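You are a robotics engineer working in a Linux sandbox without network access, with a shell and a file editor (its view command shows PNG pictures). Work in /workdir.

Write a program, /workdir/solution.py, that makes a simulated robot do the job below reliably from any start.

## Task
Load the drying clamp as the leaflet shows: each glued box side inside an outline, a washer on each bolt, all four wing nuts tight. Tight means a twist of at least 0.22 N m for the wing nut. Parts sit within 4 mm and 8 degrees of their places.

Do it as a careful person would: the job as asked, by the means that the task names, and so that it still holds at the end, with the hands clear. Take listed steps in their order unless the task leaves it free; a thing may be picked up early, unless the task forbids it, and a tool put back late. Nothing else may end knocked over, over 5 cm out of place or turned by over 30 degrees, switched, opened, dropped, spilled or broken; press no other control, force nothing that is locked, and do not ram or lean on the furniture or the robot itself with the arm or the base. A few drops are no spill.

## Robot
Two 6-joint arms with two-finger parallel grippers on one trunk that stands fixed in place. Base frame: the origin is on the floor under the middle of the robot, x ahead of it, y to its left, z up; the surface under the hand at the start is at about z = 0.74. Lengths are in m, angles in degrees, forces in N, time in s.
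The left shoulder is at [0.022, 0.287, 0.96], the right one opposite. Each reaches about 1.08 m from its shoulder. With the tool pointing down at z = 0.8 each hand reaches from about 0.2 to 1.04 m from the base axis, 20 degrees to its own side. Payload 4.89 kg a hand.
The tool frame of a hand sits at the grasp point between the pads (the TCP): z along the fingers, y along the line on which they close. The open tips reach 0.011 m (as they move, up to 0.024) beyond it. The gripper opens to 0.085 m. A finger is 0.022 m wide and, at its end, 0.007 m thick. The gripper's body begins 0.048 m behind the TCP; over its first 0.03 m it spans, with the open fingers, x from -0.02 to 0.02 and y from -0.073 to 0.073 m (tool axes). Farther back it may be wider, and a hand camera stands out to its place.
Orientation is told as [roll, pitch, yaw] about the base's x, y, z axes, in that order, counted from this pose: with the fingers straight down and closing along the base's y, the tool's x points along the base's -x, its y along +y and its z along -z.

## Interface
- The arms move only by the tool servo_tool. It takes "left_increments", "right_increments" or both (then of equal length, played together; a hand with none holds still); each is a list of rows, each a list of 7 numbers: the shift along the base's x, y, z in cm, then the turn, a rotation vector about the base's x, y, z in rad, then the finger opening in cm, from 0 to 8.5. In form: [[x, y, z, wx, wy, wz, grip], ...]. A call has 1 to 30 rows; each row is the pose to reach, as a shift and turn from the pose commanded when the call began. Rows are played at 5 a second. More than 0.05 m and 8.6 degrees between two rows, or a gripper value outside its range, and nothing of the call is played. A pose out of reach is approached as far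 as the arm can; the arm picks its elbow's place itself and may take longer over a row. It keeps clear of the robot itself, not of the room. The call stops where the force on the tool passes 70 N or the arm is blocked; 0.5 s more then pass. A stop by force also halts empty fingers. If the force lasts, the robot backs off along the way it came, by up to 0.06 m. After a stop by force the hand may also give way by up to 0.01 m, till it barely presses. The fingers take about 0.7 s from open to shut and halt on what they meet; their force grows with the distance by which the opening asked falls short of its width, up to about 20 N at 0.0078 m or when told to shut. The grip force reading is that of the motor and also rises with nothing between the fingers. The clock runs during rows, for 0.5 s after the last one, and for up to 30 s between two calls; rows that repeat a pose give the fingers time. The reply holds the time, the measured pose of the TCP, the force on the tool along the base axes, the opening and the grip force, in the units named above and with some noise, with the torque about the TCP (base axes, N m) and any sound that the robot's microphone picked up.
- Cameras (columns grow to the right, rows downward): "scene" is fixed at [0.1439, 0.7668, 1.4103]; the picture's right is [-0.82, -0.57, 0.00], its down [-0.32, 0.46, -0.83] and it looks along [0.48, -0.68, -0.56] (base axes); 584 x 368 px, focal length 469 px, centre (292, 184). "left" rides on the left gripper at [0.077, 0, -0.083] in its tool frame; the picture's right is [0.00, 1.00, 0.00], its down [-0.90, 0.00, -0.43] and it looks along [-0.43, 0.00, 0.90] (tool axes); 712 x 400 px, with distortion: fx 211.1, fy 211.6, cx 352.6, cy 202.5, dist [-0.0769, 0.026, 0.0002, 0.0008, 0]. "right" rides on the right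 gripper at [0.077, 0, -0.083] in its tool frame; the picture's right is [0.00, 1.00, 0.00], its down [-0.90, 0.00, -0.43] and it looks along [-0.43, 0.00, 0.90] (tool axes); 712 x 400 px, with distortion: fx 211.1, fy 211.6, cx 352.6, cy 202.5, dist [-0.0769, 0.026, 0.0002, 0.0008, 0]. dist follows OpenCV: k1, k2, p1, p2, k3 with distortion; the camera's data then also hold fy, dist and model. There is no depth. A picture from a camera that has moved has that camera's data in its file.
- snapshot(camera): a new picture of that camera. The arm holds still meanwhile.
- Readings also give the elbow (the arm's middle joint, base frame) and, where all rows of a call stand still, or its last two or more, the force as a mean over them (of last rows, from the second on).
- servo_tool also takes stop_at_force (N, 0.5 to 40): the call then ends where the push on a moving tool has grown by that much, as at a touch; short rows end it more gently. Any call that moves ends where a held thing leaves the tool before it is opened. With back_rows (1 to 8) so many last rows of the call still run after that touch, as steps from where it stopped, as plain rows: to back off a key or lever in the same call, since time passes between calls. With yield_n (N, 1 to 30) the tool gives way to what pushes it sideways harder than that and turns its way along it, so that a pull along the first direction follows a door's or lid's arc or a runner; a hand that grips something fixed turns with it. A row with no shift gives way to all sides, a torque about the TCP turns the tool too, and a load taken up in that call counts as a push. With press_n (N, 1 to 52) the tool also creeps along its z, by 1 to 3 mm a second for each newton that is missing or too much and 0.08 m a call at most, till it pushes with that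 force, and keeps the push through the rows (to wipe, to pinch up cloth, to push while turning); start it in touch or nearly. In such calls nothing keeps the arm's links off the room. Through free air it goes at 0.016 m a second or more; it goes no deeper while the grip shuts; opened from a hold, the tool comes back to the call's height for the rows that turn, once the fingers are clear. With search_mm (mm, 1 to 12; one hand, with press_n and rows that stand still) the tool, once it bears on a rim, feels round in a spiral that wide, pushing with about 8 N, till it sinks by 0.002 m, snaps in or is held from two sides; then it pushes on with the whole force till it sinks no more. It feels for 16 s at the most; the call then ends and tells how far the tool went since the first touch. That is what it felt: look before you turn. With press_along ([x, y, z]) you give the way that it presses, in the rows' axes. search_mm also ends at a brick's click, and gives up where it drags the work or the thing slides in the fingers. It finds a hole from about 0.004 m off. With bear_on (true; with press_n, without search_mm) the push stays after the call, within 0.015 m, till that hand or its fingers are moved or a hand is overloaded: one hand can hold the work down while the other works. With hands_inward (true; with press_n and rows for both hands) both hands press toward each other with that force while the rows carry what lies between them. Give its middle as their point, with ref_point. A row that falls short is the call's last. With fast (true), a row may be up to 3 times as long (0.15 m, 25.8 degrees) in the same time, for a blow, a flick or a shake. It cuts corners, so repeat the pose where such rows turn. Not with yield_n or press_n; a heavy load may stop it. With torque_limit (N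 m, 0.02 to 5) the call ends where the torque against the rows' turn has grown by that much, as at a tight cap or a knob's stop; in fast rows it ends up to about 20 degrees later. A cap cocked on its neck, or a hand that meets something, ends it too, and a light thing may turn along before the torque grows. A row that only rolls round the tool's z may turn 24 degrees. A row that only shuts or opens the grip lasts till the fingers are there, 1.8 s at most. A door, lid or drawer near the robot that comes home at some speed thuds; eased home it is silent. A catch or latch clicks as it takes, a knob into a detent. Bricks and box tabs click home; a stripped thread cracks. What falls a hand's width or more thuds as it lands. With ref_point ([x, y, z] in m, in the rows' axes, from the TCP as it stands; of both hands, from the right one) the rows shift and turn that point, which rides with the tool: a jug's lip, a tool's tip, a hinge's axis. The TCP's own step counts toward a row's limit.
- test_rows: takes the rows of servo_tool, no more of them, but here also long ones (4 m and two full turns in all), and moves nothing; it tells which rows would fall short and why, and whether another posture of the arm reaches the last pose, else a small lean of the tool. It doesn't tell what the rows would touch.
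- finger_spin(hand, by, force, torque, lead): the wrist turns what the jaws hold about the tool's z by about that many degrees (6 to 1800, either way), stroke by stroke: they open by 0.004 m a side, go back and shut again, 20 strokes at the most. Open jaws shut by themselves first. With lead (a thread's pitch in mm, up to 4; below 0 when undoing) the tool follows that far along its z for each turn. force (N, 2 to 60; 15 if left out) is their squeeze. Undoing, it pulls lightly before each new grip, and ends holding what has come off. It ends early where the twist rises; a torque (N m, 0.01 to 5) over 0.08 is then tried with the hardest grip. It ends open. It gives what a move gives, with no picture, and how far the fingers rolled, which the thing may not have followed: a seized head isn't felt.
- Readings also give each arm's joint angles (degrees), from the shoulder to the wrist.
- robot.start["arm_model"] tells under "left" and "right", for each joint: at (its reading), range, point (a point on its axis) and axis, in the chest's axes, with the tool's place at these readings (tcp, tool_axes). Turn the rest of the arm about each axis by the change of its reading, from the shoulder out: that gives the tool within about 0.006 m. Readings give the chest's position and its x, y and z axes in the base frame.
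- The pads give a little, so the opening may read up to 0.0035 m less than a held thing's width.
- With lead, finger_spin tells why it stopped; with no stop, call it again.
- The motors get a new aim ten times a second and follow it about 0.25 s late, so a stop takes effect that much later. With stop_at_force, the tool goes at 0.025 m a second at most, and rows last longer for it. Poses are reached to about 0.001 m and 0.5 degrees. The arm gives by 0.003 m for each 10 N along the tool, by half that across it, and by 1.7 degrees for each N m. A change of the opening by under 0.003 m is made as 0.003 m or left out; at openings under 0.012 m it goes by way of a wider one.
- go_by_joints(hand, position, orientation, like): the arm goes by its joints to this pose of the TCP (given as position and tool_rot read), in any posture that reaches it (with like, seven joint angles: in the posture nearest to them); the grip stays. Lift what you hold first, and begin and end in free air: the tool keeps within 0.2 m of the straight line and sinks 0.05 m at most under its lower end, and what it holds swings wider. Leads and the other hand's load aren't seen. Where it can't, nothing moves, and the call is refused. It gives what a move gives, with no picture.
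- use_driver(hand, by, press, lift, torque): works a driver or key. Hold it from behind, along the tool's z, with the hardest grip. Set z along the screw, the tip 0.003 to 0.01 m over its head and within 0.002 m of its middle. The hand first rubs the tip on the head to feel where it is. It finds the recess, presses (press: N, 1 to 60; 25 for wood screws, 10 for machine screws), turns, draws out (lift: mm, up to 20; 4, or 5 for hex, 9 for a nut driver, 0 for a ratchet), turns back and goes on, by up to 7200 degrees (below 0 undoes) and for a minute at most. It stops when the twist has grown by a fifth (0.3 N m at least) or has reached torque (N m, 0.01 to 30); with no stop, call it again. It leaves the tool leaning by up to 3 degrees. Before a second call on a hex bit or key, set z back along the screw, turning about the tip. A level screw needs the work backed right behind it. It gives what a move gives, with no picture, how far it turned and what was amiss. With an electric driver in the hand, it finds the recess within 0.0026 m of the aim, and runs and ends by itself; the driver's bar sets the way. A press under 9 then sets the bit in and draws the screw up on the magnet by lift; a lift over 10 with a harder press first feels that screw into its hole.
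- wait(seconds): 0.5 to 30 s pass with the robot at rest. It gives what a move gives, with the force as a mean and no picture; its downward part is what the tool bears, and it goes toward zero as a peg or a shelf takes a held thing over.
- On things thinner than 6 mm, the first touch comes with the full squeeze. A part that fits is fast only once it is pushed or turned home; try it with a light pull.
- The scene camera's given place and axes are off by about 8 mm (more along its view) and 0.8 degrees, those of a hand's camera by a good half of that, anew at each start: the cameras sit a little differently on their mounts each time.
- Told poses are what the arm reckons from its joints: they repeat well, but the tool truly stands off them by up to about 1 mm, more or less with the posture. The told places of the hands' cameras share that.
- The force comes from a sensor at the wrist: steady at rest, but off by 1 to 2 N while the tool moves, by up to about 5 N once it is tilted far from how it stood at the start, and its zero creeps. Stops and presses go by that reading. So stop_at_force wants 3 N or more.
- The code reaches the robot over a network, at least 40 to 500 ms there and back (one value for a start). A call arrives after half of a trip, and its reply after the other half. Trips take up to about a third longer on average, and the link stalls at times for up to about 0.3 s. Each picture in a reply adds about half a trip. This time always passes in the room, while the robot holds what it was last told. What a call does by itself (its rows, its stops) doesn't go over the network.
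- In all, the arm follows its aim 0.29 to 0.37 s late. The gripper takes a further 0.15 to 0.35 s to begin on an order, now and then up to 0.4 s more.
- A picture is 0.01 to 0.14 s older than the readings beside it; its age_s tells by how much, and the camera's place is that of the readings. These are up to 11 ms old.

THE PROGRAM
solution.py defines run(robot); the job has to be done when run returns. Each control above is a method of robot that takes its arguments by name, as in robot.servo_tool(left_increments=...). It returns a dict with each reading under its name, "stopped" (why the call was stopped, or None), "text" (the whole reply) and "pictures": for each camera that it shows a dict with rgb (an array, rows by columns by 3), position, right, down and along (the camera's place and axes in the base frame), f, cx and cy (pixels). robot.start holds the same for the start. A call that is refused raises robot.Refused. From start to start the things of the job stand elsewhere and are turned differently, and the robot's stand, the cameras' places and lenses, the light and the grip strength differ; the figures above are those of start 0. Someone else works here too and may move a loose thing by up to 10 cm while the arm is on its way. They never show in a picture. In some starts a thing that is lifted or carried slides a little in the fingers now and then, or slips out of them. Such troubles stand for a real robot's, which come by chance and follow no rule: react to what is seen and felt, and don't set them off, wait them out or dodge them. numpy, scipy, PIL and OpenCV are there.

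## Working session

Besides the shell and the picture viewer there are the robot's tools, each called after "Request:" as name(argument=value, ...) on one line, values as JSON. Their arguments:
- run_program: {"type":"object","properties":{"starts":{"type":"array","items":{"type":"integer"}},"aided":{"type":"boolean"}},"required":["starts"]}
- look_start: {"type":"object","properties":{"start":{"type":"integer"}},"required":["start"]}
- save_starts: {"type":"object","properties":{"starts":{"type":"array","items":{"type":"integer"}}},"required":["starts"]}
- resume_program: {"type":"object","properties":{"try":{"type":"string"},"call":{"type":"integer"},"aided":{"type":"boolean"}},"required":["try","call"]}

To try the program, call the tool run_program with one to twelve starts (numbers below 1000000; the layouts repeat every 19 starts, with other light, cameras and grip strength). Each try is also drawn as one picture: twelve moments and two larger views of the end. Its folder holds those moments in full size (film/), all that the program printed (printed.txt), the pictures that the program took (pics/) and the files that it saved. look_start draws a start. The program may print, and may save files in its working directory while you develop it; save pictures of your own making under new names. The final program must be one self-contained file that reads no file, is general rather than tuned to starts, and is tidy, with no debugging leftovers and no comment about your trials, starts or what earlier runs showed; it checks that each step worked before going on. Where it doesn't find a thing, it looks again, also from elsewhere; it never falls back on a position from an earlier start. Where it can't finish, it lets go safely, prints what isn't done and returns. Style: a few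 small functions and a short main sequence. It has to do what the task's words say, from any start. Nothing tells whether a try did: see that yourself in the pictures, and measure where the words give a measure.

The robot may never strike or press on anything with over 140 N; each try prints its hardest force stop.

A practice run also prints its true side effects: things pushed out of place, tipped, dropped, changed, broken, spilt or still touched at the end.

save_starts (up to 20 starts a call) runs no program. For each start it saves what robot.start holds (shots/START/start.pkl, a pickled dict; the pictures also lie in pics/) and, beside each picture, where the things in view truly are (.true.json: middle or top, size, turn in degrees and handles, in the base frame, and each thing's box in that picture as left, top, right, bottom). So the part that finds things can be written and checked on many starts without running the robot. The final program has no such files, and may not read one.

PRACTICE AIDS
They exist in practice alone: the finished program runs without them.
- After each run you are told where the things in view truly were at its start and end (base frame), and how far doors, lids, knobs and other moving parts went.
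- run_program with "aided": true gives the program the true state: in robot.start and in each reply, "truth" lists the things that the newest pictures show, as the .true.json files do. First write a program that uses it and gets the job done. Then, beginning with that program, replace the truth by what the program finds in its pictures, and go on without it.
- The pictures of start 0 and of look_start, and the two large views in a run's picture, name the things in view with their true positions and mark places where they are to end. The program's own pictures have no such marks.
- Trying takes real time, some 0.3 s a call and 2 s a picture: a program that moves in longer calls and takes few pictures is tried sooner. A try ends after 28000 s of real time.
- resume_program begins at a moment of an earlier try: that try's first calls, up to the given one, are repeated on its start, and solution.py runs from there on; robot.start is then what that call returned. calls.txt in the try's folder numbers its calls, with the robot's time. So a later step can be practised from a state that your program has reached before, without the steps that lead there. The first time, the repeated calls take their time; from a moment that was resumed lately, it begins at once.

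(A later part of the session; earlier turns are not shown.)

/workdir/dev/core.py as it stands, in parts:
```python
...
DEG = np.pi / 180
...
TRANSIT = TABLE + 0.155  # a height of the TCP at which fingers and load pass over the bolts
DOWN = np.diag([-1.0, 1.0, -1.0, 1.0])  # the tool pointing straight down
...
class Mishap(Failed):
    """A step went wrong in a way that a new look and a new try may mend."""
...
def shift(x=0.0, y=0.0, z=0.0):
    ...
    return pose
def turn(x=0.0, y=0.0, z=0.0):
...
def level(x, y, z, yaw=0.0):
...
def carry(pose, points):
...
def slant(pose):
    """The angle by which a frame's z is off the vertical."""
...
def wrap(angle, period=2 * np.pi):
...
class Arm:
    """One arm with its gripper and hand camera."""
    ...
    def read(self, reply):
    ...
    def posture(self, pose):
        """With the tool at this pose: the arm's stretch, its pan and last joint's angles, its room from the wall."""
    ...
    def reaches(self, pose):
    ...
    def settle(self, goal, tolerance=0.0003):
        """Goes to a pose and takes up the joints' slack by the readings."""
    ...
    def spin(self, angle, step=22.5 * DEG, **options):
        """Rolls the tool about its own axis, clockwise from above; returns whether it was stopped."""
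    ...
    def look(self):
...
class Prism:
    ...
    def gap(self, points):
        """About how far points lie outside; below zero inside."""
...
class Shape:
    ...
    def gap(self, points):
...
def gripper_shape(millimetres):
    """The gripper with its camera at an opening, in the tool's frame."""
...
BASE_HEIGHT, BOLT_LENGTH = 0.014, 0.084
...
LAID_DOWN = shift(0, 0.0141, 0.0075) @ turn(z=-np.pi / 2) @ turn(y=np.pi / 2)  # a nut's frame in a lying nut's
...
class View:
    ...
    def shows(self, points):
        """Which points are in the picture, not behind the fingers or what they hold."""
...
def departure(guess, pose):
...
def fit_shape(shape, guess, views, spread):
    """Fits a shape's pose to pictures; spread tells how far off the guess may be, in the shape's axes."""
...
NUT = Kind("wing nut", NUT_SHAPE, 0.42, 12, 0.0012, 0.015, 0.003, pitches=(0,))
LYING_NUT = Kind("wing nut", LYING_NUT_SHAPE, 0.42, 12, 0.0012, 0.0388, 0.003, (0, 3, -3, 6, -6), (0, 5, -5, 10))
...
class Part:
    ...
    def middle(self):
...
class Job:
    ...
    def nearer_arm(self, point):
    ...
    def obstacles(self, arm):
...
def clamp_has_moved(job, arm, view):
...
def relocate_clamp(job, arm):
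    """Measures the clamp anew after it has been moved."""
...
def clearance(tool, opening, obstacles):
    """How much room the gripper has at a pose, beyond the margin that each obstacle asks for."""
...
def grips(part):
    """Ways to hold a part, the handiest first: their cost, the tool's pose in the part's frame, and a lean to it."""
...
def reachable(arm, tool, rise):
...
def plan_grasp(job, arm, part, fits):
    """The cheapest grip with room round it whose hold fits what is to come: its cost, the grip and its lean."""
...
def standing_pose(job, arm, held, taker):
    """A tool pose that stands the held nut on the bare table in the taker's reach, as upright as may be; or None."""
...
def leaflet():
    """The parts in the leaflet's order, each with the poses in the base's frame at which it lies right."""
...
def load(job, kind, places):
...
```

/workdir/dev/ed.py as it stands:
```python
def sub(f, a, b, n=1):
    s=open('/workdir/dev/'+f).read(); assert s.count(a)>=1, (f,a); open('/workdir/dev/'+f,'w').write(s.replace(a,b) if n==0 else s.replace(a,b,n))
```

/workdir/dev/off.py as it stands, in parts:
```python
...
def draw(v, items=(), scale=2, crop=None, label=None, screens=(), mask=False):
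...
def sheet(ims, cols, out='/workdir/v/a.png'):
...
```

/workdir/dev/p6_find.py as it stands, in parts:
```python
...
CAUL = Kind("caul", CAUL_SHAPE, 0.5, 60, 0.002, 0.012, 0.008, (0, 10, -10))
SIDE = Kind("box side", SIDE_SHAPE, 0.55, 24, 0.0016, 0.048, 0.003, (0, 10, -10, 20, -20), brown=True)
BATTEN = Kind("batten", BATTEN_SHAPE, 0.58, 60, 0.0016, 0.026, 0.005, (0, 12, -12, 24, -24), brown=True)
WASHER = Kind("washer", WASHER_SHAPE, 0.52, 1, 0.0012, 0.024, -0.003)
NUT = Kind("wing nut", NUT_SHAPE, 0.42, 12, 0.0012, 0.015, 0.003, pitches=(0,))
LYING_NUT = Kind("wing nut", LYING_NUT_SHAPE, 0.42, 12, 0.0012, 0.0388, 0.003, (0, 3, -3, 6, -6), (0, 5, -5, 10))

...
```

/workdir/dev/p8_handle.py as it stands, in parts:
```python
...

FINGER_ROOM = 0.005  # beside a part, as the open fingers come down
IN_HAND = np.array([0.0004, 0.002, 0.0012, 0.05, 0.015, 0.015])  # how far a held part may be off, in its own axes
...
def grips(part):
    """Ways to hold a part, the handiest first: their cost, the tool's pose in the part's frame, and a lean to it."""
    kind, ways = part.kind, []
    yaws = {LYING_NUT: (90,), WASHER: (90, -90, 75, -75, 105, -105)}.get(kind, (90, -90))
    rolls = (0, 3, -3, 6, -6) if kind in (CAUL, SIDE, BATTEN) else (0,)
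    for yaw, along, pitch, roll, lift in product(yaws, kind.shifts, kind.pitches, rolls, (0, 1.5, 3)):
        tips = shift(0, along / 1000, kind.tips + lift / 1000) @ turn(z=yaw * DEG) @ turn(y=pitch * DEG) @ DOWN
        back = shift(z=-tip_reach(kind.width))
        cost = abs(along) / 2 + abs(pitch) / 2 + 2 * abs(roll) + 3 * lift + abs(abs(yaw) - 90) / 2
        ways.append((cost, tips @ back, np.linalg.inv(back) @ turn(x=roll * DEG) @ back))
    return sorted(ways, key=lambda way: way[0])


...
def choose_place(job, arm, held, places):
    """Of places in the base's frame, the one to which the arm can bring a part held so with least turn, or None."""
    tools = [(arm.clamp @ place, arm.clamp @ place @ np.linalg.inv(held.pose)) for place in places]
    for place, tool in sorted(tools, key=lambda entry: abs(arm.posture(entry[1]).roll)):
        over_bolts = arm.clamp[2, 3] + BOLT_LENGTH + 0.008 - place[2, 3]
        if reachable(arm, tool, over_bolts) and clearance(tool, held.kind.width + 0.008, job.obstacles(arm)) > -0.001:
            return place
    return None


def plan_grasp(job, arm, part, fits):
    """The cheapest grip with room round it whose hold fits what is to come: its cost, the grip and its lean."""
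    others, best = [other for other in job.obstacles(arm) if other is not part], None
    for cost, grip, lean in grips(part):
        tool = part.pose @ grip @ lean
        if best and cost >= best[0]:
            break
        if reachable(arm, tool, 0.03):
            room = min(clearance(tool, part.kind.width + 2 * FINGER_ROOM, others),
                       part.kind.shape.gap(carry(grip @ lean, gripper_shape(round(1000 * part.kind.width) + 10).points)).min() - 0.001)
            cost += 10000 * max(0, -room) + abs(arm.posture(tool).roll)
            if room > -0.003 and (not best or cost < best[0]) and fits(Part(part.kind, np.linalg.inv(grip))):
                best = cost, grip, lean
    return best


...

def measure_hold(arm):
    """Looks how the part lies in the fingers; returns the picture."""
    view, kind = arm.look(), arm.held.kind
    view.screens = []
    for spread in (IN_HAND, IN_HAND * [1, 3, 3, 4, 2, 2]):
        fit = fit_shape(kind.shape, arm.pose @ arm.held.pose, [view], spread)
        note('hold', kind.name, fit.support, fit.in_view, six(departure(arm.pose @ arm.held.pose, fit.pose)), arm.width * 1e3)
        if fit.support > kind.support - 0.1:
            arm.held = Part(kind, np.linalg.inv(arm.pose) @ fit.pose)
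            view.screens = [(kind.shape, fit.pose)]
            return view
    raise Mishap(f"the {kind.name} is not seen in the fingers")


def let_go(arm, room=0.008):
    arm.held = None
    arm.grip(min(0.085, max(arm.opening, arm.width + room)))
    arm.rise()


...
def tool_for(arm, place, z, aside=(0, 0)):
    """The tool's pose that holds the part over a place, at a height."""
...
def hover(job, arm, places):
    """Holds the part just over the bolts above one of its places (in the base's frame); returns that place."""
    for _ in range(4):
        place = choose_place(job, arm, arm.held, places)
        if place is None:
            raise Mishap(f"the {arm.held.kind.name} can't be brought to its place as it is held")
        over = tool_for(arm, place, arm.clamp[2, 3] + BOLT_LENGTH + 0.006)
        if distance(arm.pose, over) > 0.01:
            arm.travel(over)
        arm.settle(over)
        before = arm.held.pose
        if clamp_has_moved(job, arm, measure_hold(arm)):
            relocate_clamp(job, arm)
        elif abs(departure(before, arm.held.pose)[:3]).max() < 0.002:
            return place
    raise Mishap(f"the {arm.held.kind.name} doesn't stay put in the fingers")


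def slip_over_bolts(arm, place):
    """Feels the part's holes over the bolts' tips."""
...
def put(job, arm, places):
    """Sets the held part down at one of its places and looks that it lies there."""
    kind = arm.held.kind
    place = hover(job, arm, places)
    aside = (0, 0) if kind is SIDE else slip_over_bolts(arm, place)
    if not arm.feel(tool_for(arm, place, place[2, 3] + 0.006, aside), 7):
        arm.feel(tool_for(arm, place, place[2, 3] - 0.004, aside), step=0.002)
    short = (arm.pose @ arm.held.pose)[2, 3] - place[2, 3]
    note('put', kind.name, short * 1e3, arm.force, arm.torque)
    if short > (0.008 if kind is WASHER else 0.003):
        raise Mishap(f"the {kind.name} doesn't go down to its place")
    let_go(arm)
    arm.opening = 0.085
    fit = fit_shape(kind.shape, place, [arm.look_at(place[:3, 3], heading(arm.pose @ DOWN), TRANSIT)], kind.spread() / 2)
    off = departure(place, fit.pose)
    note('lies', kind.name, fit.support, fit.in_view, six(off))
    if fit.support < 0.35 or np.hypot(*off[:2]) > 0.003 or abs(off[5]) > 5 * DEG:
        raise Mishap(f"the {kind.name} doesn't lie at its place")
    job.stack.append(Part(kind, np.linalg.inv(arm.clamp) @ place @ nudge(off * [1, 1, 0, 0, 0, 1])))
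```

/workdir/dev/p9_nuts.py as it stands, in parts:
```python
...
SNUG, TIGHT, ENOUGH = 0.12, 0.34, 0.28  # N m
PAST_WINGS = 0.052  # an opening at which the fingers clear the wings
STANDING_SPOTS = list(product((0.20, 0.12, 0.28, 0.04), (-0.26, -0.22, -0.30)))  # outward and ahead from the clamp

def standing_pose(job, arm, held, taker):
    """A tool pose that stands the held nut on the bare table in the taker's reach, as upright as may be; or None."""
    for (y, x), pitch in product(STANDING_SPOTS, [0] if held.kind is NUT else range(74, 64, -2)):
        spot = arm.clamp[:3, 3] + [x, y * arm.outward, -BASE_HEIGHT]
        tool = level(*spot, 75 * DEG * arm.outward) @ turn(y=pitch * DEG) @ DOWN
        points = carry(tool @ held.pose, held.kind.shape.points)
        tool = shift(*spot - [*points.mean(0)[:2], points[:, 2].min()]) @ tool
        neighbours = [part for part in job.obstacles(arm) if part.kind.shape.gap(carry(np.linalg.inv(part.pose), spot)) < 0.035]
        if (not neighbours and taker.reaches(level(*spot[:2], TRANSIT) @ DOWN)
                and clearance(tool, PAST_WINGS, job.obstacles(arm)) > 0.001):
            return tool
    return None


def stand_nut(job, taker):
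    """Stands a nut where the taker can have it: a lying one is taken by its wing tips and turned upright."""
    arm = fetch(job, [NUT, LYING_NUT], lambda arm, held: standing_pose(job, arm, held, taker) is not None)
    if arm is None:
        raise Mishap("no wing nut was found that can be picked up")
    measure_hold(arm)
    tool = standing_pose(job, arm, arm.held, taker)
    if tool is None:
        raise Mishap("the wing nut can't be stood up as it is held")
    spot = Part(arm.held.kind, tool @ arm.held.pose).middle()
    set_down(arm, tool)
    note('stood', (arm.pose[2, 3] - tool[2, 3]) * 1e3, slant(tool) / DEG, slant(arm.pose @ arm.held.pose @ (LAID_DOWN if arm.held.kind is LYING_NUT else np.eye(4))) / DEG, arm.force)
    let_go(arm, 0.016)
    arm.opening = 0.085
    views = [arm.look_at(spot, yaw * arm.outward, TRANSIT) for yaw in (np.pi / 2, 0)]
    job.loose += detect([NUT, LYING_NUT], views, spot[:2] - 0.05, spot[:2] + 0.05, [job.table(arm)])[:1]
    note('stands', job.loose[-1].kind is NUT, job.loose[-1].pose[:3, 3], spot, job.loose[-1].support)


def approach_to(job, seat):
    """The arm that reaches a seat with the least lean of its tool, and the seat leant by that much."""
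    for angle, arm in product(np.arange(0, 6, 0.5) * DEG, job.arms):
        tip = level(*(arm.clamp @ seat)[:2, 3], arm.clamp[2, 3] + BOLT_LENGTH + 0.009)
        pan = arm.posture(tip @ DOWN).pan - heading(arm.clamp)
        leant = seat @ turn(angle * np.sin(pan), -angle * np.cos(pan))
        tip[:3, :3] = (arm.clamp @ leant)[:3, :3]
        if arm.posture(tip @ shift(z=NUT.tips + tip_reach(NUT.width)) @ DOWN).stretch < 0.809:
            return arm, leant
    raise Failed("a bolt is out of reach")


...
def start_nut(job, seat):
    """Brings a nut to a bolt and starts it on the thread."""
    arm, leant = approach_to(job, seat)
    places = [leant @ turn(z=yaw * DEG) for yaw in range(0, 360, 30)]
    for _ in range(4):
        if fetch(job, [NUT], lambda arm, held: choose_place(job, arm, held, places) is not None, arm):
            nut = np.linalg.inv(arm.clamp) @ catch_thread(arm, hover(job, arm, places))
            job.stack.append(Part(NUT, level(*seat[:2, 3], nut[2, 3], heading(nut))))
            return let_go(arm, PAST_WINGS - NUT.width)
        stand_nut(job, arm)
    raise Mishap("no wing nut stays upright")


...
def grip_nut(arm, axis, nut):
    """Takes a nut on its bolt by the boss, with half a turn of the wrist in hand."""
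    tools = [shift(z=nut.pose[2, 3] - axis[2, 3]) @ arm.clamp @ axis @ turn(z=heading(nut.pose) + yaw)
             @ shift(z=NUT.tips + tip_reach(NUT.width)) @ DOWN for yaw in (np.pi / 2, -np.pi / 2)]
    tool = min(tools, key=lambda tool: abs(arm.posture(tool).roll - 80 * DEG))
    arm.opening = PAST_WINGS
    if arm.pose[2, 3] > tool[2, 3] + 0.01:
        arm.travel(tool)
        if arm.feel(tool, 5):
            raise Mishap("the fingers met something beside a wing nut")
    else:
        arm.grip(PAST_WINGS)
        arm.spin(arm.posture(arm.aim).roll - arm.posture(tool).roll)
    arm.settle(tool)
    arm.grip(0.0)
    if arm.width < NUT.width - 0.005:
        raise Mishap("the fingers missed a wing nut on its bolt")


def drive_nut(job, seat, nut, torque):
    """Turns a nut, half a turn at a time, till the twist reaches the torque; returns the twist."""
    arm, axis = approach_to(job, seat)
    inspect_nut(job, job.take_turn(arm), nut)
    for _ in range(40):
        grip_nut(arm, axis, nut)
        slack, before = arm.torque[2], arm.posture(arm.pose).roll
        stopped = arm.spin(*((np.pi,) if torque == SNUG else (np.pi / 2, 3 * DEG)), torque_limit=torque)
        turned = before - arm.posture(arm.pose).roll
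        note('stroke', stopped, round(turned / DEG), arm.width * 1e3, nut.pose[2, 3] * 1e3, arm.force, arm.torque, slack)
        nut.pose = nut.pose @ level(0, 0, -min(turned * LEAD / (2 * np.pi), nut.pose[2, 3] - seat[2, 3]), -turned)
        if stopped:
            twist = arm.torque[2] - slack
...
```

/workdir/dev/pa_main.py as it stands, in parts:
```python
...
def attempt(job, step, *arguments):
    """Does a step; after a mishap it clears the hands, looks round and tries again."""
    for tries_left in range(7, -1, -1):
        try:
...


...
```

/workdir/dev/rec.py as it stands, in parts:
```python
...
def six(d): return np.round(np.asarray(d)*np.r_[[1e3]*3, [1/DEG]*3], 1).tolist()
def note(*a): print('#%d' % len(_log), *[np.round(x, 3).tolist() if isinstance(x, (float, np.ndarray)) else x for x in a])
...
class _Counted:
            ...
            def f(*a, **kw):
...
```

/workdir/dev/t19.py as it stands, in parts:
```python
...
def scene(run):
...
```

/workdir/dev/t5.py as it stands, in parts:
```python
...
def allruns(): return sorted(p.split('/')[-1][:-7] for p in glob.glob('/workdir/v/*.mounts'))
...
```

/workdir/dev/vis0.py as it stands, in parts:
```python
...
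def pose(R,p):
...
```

```bash
cd /workdir/dev; cat > t23.py <<'EOF'
from t19 import *
core.note=lambda *a:None
ims=[]
for run in allruns():
    job=scene(run); job.loose=[p for p in job.loose if p.kind in (NUT,LYING_NUT) and p.support>.44]
    arm=job.arms[0]
    vs=load(run,'left',('over','survey','close'))[0]
    for part in job.loose:
        if job.nearer_arm(part.middle()) is not arm: continue
        p=plan_grasp(job,arm,part,lambda held: standing_pose(job,arm,held,job.arms[1]) is not None)
        if p and p[0]<20: continue
        others=[o for o in job.obstacles(arm) if o is not part]; rows=[]
        for cost,grip,lean in grips(part):
            tool=part.pose@grip@lean
            if reachable(arm,tool,.03):
                c=[round(1e3*clearance(tool,part.kind.width+.01,[o]),1) for o in others]; k=int(np.argmin(c))
                rows.append((c[k],others[k].kind.name if c[k]<round(1e3*clearance(tool,part.kind.width+.01,[]),1) else 'table',cost,standing_pose(job,arm,Part(part.kind,np.linalg.inv(grip)),job.arms[1]) is not None))
        rows.sort(reverse=True)
        print(run[9:],part.kind is LYING_NUT,round(part.support,2),fmt(part.pose),p and round(p[0]),len(rows),[(float(r[0]),*r[1:]) for r in rows[:2]],[(float(r[0]),*r[1:]) for r in rows if r[3]][:1])
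        v=min(vs,key=lambda v:np.linalg.norm(v.camera[:3,3]-part.middle())+9*(not v.shows(part.middle()[None])[0]))
        v.camera=shift(z=.0011)@v.camera
        ims.append(draw(v,[(part.kind.shape,part.pose)],scale=3,crop=(part.middle(),40),label=run[9:]+' %s'%(p and round(p[0]))))
sheet(ims,6)
EOF
python3 t23.py
```

```text
19 True 0.58 0.5215 0.2986 0.7451 r-8.7 p-0.9 y91.55 None 0 [] []
20 True 0.56 0.5747 0.1165 0.7379 r27.3 p-0.5 y86.37 35 60 [(-2.4, 'board', 17.0, False), (-2.8, 'board', 13.0, True)] [(-2.8, 'board', 13.0, True)]
21 True 0.68 0.6476 0.1581 0.7472 r8.5 p-0.3 y78.64 None 0 [] []
21 True 0.61 0.5896 0.1139 0.7386 r25.0 p-1.7 y116.73 34 60 [(-0.9, 'board', 17.0, False), (-1.9, 'board', 14.5, False)] [(-2.2, 'board', 15.5, True)]
23 True 0.68 0.5860 0.1425 0.7465 r1.1 p-0.6 y80.31 None 0 [] []
23 True 0.51 0.5356 0.1531 0.7385 r30.9 p-7.7 y16.16 34 60 [(-0.1, 'table', 17.0, False), (-1.0, 'table', 14.5, False)] [(-1.6, 'table', 15.5, True)]
24 True 0.58 0.6404 0.1234 0.7380 r25.4 p-0.5 y156.48 43 60 [(-0.9, 'board', 8.0, False), (-1.1, 'board', 12.5, False)] [(-2.9, 'board', 15.5, True)]
26 True 0.66 0.4782 0.1323 0.7406 r-2.2 p-1.5 y-80.03 22 60 [(-2.0, 'board', 17.0, False), (-2.0, 'board', 14.5, False)] [(-2.0, 'board', 8.5, True)]
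26 True 0.66 0.5168 0.0626 0.7388 r26.6 p-0.6 y28.00 None 60 [(-6.5, 'clamp base', 5.5, True), (-6.6, 'clamp base', 10.0, True)] [(-6.5, 'clamp base', 5.5, True)]
27 True 0.64 0.6387 0.1201 0.7390 r27.9 p-1.2 y-148.53 26 60 [(0.9, 'board', 17.0, False), (0.2, 'board', 14.5, False)] [(-1.2, 'board', 13.0, True)]
28 True 0.68 0.6497 0.1237 0.7383 r24.6 p-0.4 y2.67 None 60 [(-4.0, 'table', 1.5, True), (-4.0, 'clamp base', 17.0, True)] [(-4.0, 'table', 1.5, True)]
29 True 0.58 0.6447 0.1122 0.7379 r26.8 p0.7 y-6.30 None 60 [(-7.2, 'clamp base', 17.0, True), (-7.5, 'clamp base', 12.5, True)] [(-7.2, 'clamp base', 17.0, True)]
31 True 0.58 0.6679 0.1204 0.7383 r23.1 p-1.2 y97.85 34 60 [(-1.6, 'board', 17.0, False), (-2.6, 'board', 14.5, True)] [(-2.6, 'board', 14.5, True)]
32 True 0.46 0.5087 0.1979 0.7417 r16.2 p-4.9 y-71.98 21 60 [(0.3, 'board', 17.0, False), (-0.5, 'board', 15.5, True)] [(-0.5, 'board', 15.5, True)]
36 True 0.58 0.6217 0.0694 0.7378 r26.7 p-0.2 y-24.99 34 60 [(0.4, 'clamp base', 8.0, False), (0.1, 'clamp base', 12.5, False)] [(-2.6, 'clamp base', 6.5, True)]
```

View /workdir/v/a.png

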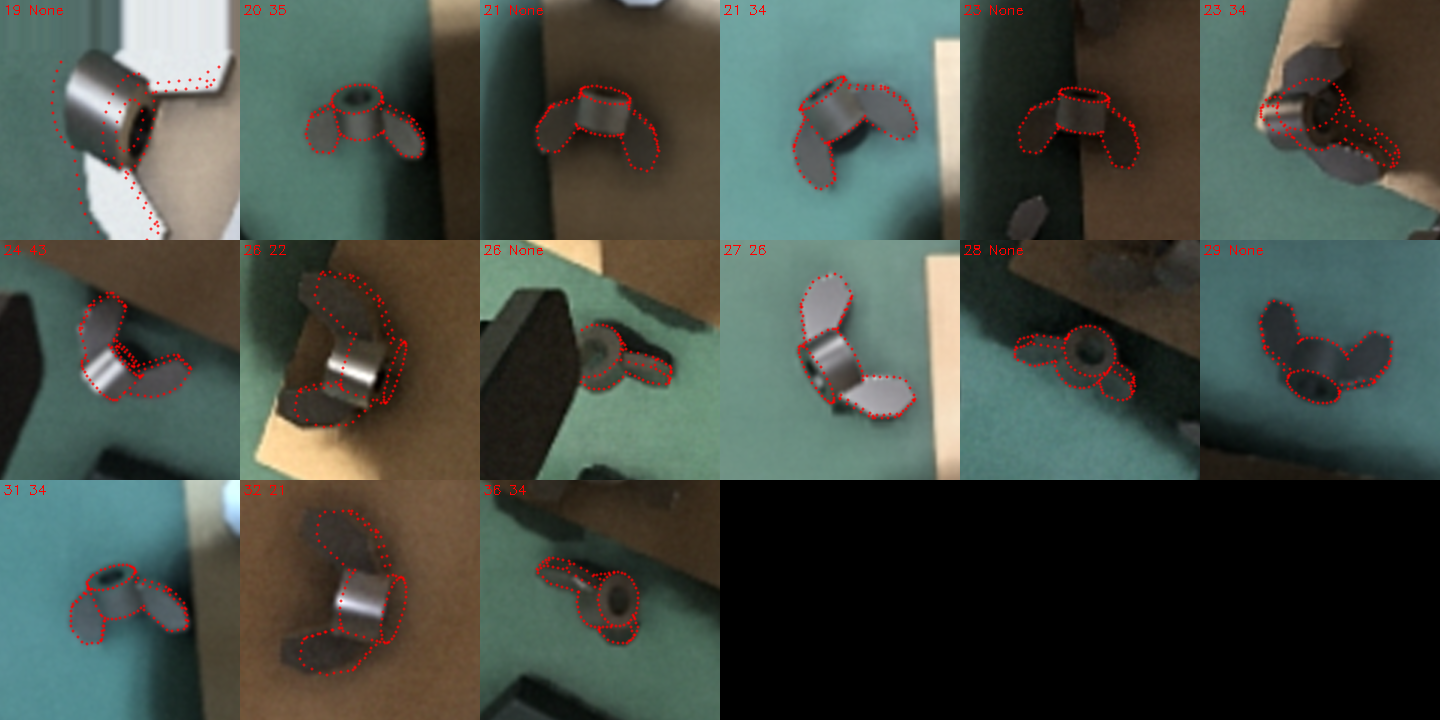

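```bash
cd /workdir/dev; python3 - <<'EOF'
from ed import sub
s=open('p9_nuts.py').read()
a=s.index('def standing_pose'); b=s.index('def stand_nut')
s=s[:a]+'''def resting_pitches(held):
    """The tool's pitches at which the held nut would come to stand, or else to lie flat; with the room each needs."""
    axis = (held.pose @ LAID_DOWN if held.kind is LYING_NUT else held.pose)[:3, 2]
    pitches = np.arange(-30, 75, 4) * DEG
    tilts = np.arccos([(turn(y=pitch) @ DOWN)[2, :3] @ axis for pitch in pitches])
    return [(pitches[k], room) for goal, most, room in ((0, 23 * DEG, 0.001), (np.pi / 2, 8 * DEG, -0.003))
            for k in np.argsort(abs(tilts - goal)) if abs(tilts[k] - goal) < most]


def standing_pose(job, arm, held, taker):
    """A tool pose that sets the held nut on the bare table in the taker's reach, or None."""
    obstacles = job.obstacles(arm)
    spots = [arm.clamp[:3, 3] + [x, y * arm.outward, -BASE_HEIGHT] for y, x in STANDING_SPOTS]
    spots = [spot for spot in spots if taker.reaches(level(*spot[:2], TRANSIT) @ DOWN)
             and min(part.kind.shape.gap(carry(np.linalg.inv(part.pose), spot)) for part in obstacles) > 0.045]
    for (pitch, room), spot in product(resting_pitches(held), spots[:4]):
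        tool = level(*spot, 75 * DEG * arm.outward) @ turn(y=pitch) @ DOWN
        points = carry(tool @ held.pose, held.kind.shape.points)
        tool = shift(*spot - [*points.mean(0)[:2], points[:, 2].min()]) @ tool
        if clearance(tool, PAST_WINGS, obstacles) > room:
            return tool
    return None


'''+s[b:]
s=s.replace("lambda arm, held: choose_place(job, arm, held, places) is not None, arm)","lambda arm, held: slant(held.pose) < DEG and choose_place(job, arm, held, places) is not None, arm)")
open('p9_nuts.py','w').write(s)
sub('p6_find.py','0.015, 0.003, pitches=(0,))','0.015, 0.003, pitches=(0, 14, -14, 26, -26))')
sub('p6_find.py','(0, 5, -5, 10))','(0, 5, -5, 14, -14, 20, -20, 27, -27, 35, -35))')
sub('p8_handle.py','''    yaws = {LYING_NUT: (90,), WASHER: (90, -90, 75, -75, 105, -105)}.get(kind, (90, -90))
    rolls = (0, 3, -3, 6, -6) if kind in (CAUL, SIDE, BATTEN) else (0,)
''','''    yaws = (90, -90, 75, -75, 105, -105) if kind is WASHER else (90, -90)
    rolls = (0,) if kind is WASHER else (0, 3, -3, 6, -6)
''')
sub('p8_handle.py','''abs(abs(yaw) - 90) / 2
''','''abs(abs(yaw) - 90) / 2
        cost += 8 * (kind is LYING_NUT and (yaw < 0 or pitch > 5))  # held so, it can't be stood up in one go
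''')
EOF
./build.sh rec.py
cat > t23.py <<'EOF'
from t19 import *
core.note=lambda *a:None
for run in allruns()[int(sys.argv[1])::2]:
    job=scene(run); job.loose=[p for p in job.loose if p.kind in (NUT,LYING_NUT) and job.nearer_arm(p.middle()) is job.arms[0]][:4]
    steps,seats=leaflet(); job.stack=[Part(k,p[0]) for k,p in steps]+[Part(NUT,s) for s in seats][:int(sys.argv[2])]
    arm=job.arms[0]; line=''
    for part in job.loose:
        t=time.time()
        p=plan_grasp(job,arm,part,lambda held: standing_pose(job,arm,held,job.arms[1]) is not None)
        line+=' %s(%s) '%('L' if part.kind is LYING_NUT else 'U','%.0f'%p[0] if p else 'none')
        if p and p[0]<12: continue
        others=[o for o in job.obstacles(arm) if o is not part]
        if p:
            tool=part.pose@p[1]@p[2]; c=[round(1e3*clearance(tool,part.kind.width+.01,[o]),1) for o in others]; k=int(np.argmin(c))
            line+='[%s %.1f rel %.0f roll %.0f world %.0f stand %.0f %.0fs]'%(others[k].kind.name if c[k]<round(1e3*clearance(tool,part.kind.width+.01,[]),1) else 'table',c[k],slant(p[1])/DEG,slant(p[2])/DEG,slant(tool)/DEG,slant(standing_pose(job,arm,Part(part.kind,np.linalg.inv(p[1])),job.arms[1]))/DEG,time.time()-t)
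        else: line+=str((np.linalg.inv(arm.clamp)@part.pose)[:2,3].round(3))
    print(run[9:],line)
EOF
export OMP_NUM_THREADS=1; (python3 t23.py 0 0 > ../v/o0.txt 2>&1 &  python3 t23.py 1 0 > ../v/o1.txt 2>&1; wait); cat ../v/o0.txt ../v/o1.txt | sort
```

```text
18  U(0)  L(1)  U(5)  L(3) 
19  U(48) [board -2.6 rel 14 roll 3 world 13 stand 14 1s] L(8)  L(3)  L(2) 
20  L(33) [board -0.4 rel 27 roll 0 world 1 stand 26 5s] L(0)  L(1)  U(0) 
21  L(8)  L(1)  L(28) [board -0.5 rel 5 roll 3 world 21 stand 6 4s] U(0) 
22  L(11)  L(12) [board -0.3 rel 0 roll 0 world 1 stand 70 1s] L(7)  L(2) 
23  L(8)  L(6)  U(0)  L(23) [wing nut 0.2 rel 5 roll 3 world 26 stand 6 3s]
24  U(0)  L(21) [board -1.4 rel 5 roll 0 world 20 stand 6 2s] L(0)  L(0) 
25  L(1)  L(1)  U(0)  L(1) 
26  U(0)  L(22) [board -2.1 rel 0 roll 0 world 3 stand 70 2s] L(17) [table -0.1 rel 14 roll 0 world 13 stand 14 1s] L(1) 
27  L(2)  L(15) [board 0.2 rel 5 roll 0 world 23 stand 6 1s] L(3)  L(2) 
28  L(15) [table -0.2 rel 0 roll 0 world 25 stand 2 1s] L(15) [caul -0.1 rel 5 roll 0 world 16 stand 6 1s] L(0)  U(9) 
29  L(18) [table 0.2 rel 14 roll 0 world 13 stand 14 1s] L(0)  L(2)  L(2) 
30  L(2)  L(2)  L(2)  U(0) 
31  L(3)  L(29) [board 0.2 rel 5 roll 6 world 19 stand 6 5s] L(2)  L(2) 
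32  L(2)  U(0)  U(0)  L(20) [board -0.1 rel 5 roll 3 world 11 stand 6 2s]
33  L(12) [table -0.0 rel 0 roll 0 world 26 stand 2 1s] L(0)  L(0)  U(0) 
34  U(0)  L(0)  U(0)  L(2) 
35  L(10)  L(9)  L(2)  U(0) 
36  L(20) [table 0.2 rel 20 roll 0 world 7 stand 18 2s] L(2)  U(0)  U(0) 
```

```bash
cd /workdir/dev; python3 - <<'EOF'
from ed import sub
sub('p8_handle.py','FINGER_ROOM = 0.005','FINGER_ROOM = 0.004')
sub('p8_handle.py','gripper_shape(round(1000 * part.kind.width) + 10).points)).min() - 0.001)','gripper_shape(round(1000 * opening)).points)).min() - 0.001)')
sub('p8_handle.py','room = min(clearance(tool, part.kind.width + 2 * FINGER_ROOM, others),','room = min(clearance(tool, opening, others),')
sub('p8_handle.py','''    for cost, grip, lean in grips(part):
        tool''','''    opening = part.kind.width + 2 * FINGER_ROOM
    for cost, grip, lean in grips(part):
        tool''')
sub('p6_find.py','0.048, 0.003, (0, 10','0.048, 0.002, (0, 10')
sub('p6_find.py','0.026, 0.005, (0, 12','0.026, 0.004, (0, 12')
s=open('p8_handle.py').read()
a=s.index('def measure_hold'); b=s.index('def let_go')
s=s[:a]+'''def measure_hold(arm):
    """Looks how the part lies in the fingers, in which it may have slid; returns the picture."""
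    view, kind, expected = arm.look(), arm.held.kind, arm.pose @ arm.held.pose
    view.screens = []
    starts = [(0, IN_HAND), (0.003, IN_HAND), (0.006, IN_HAND), (0.002, IN_HAND * [1, 3, 3, 4, 2, 2])]
    fits = [fit_shape(kind.shape, shift(z=-sag) @ expected, [view], spread) for sag, spread in starts]
    fit = max(fits, key=lambda fit: fit.support + 0.03 * (fit is fits[0]))
    note('hold', kind.name, [round(float(f.support), 2) for f in fits], fit.in_view, six(departure(expected, fit.pose)), arm.width * 1e3)
    if fit.support < kind.support - 0.1:
        raise Mishap(f"the {kind.name} is not seen in the fingers")
    arm.held = Part(kind, np.linalg.inv(arm.pose) @ fit.pose)
    view.screens = [(kind.shape, fit.pose)]
    return view


'''+s[b:]
open('p8_handle.py','w').write(s)
sub('p8_handle.py','''        before = arm.held.pose
        if clamp_has_moved(job, arm, measure_hold(arm)):
            relocate_clamp(job, arm)
        elif abs(departure(before, arm.held.pose)[:3]).max() < 0.002:
            return place
    raise Mishap(f"the {arm.held.kind.name} doesn't stay put in the fingers")''','''        if not clamp_has_moved(job, arm, measure_hold(arm)):
            if choose_place(job, arm, arm.held, [np.linalg.inv(arm.clamp) @ place]) is not None:
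                return place
        else:
            relocate_clamp(job, arm)
    raise Mishap("the clamp doesn't stay put")''')
sub('p8_handle.py','BOLT_LENGTH + 0.006)\n        if distance','BOLT_LENGTH + 0.010)\n        if distance')
sub('p8_handle.py','BOLT_LENGTH + 0.008 - place','BOLT_LENGTH + 0.010 - place')
sub('p9_nuts.py','BOLT_LENGTH + 0.009)','BOLT_LENGTH + 0.010)')
sub('p8_handle.py','''    aside = (0, 0) if kind is SIDE else slip_over_bolts(arm, place)
''','''    arm.settle(tool_for(arm, place, arm.clamp[2, 3] + BOLT_LENGTH + 0.003))
    aside = (0, 0) if kind is SIDE else slip_over_bolts(arm, place)
''')
sub('p8_handle.py','(0.008 if kind is WASHER else 0.003)','0.004 - min(0, kind.tips)')
sub('p9_nuts.py','''    tool = min(tools, key=lambda tool: abs(arm.posture(tool).roll - 80 * DEG))''','''    tool = min(tools, key=lambda tool: abs(wrap(arm.posture(tool).roll - 78 * DEG)))''')
sub('p9_nuts.py','''        stopped = arm.spin(*((np.pi,) if torque == SNUG else (np.pi / 2, 3 * DEG)), torque_limit=torque)''','''        stroke = (min(np.pi, before + 170 * DEG),) if torque == SNUG else (np.pi / 2, 3 * DEG)
        stopped = arm.spin(*stroke, torque_limit=torque)''')
sub('pa_main.py','range(7, -1, -1)','range(3, -1, -1)')
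EOF
./build.sh rec.py
```

```text
(no output)
```

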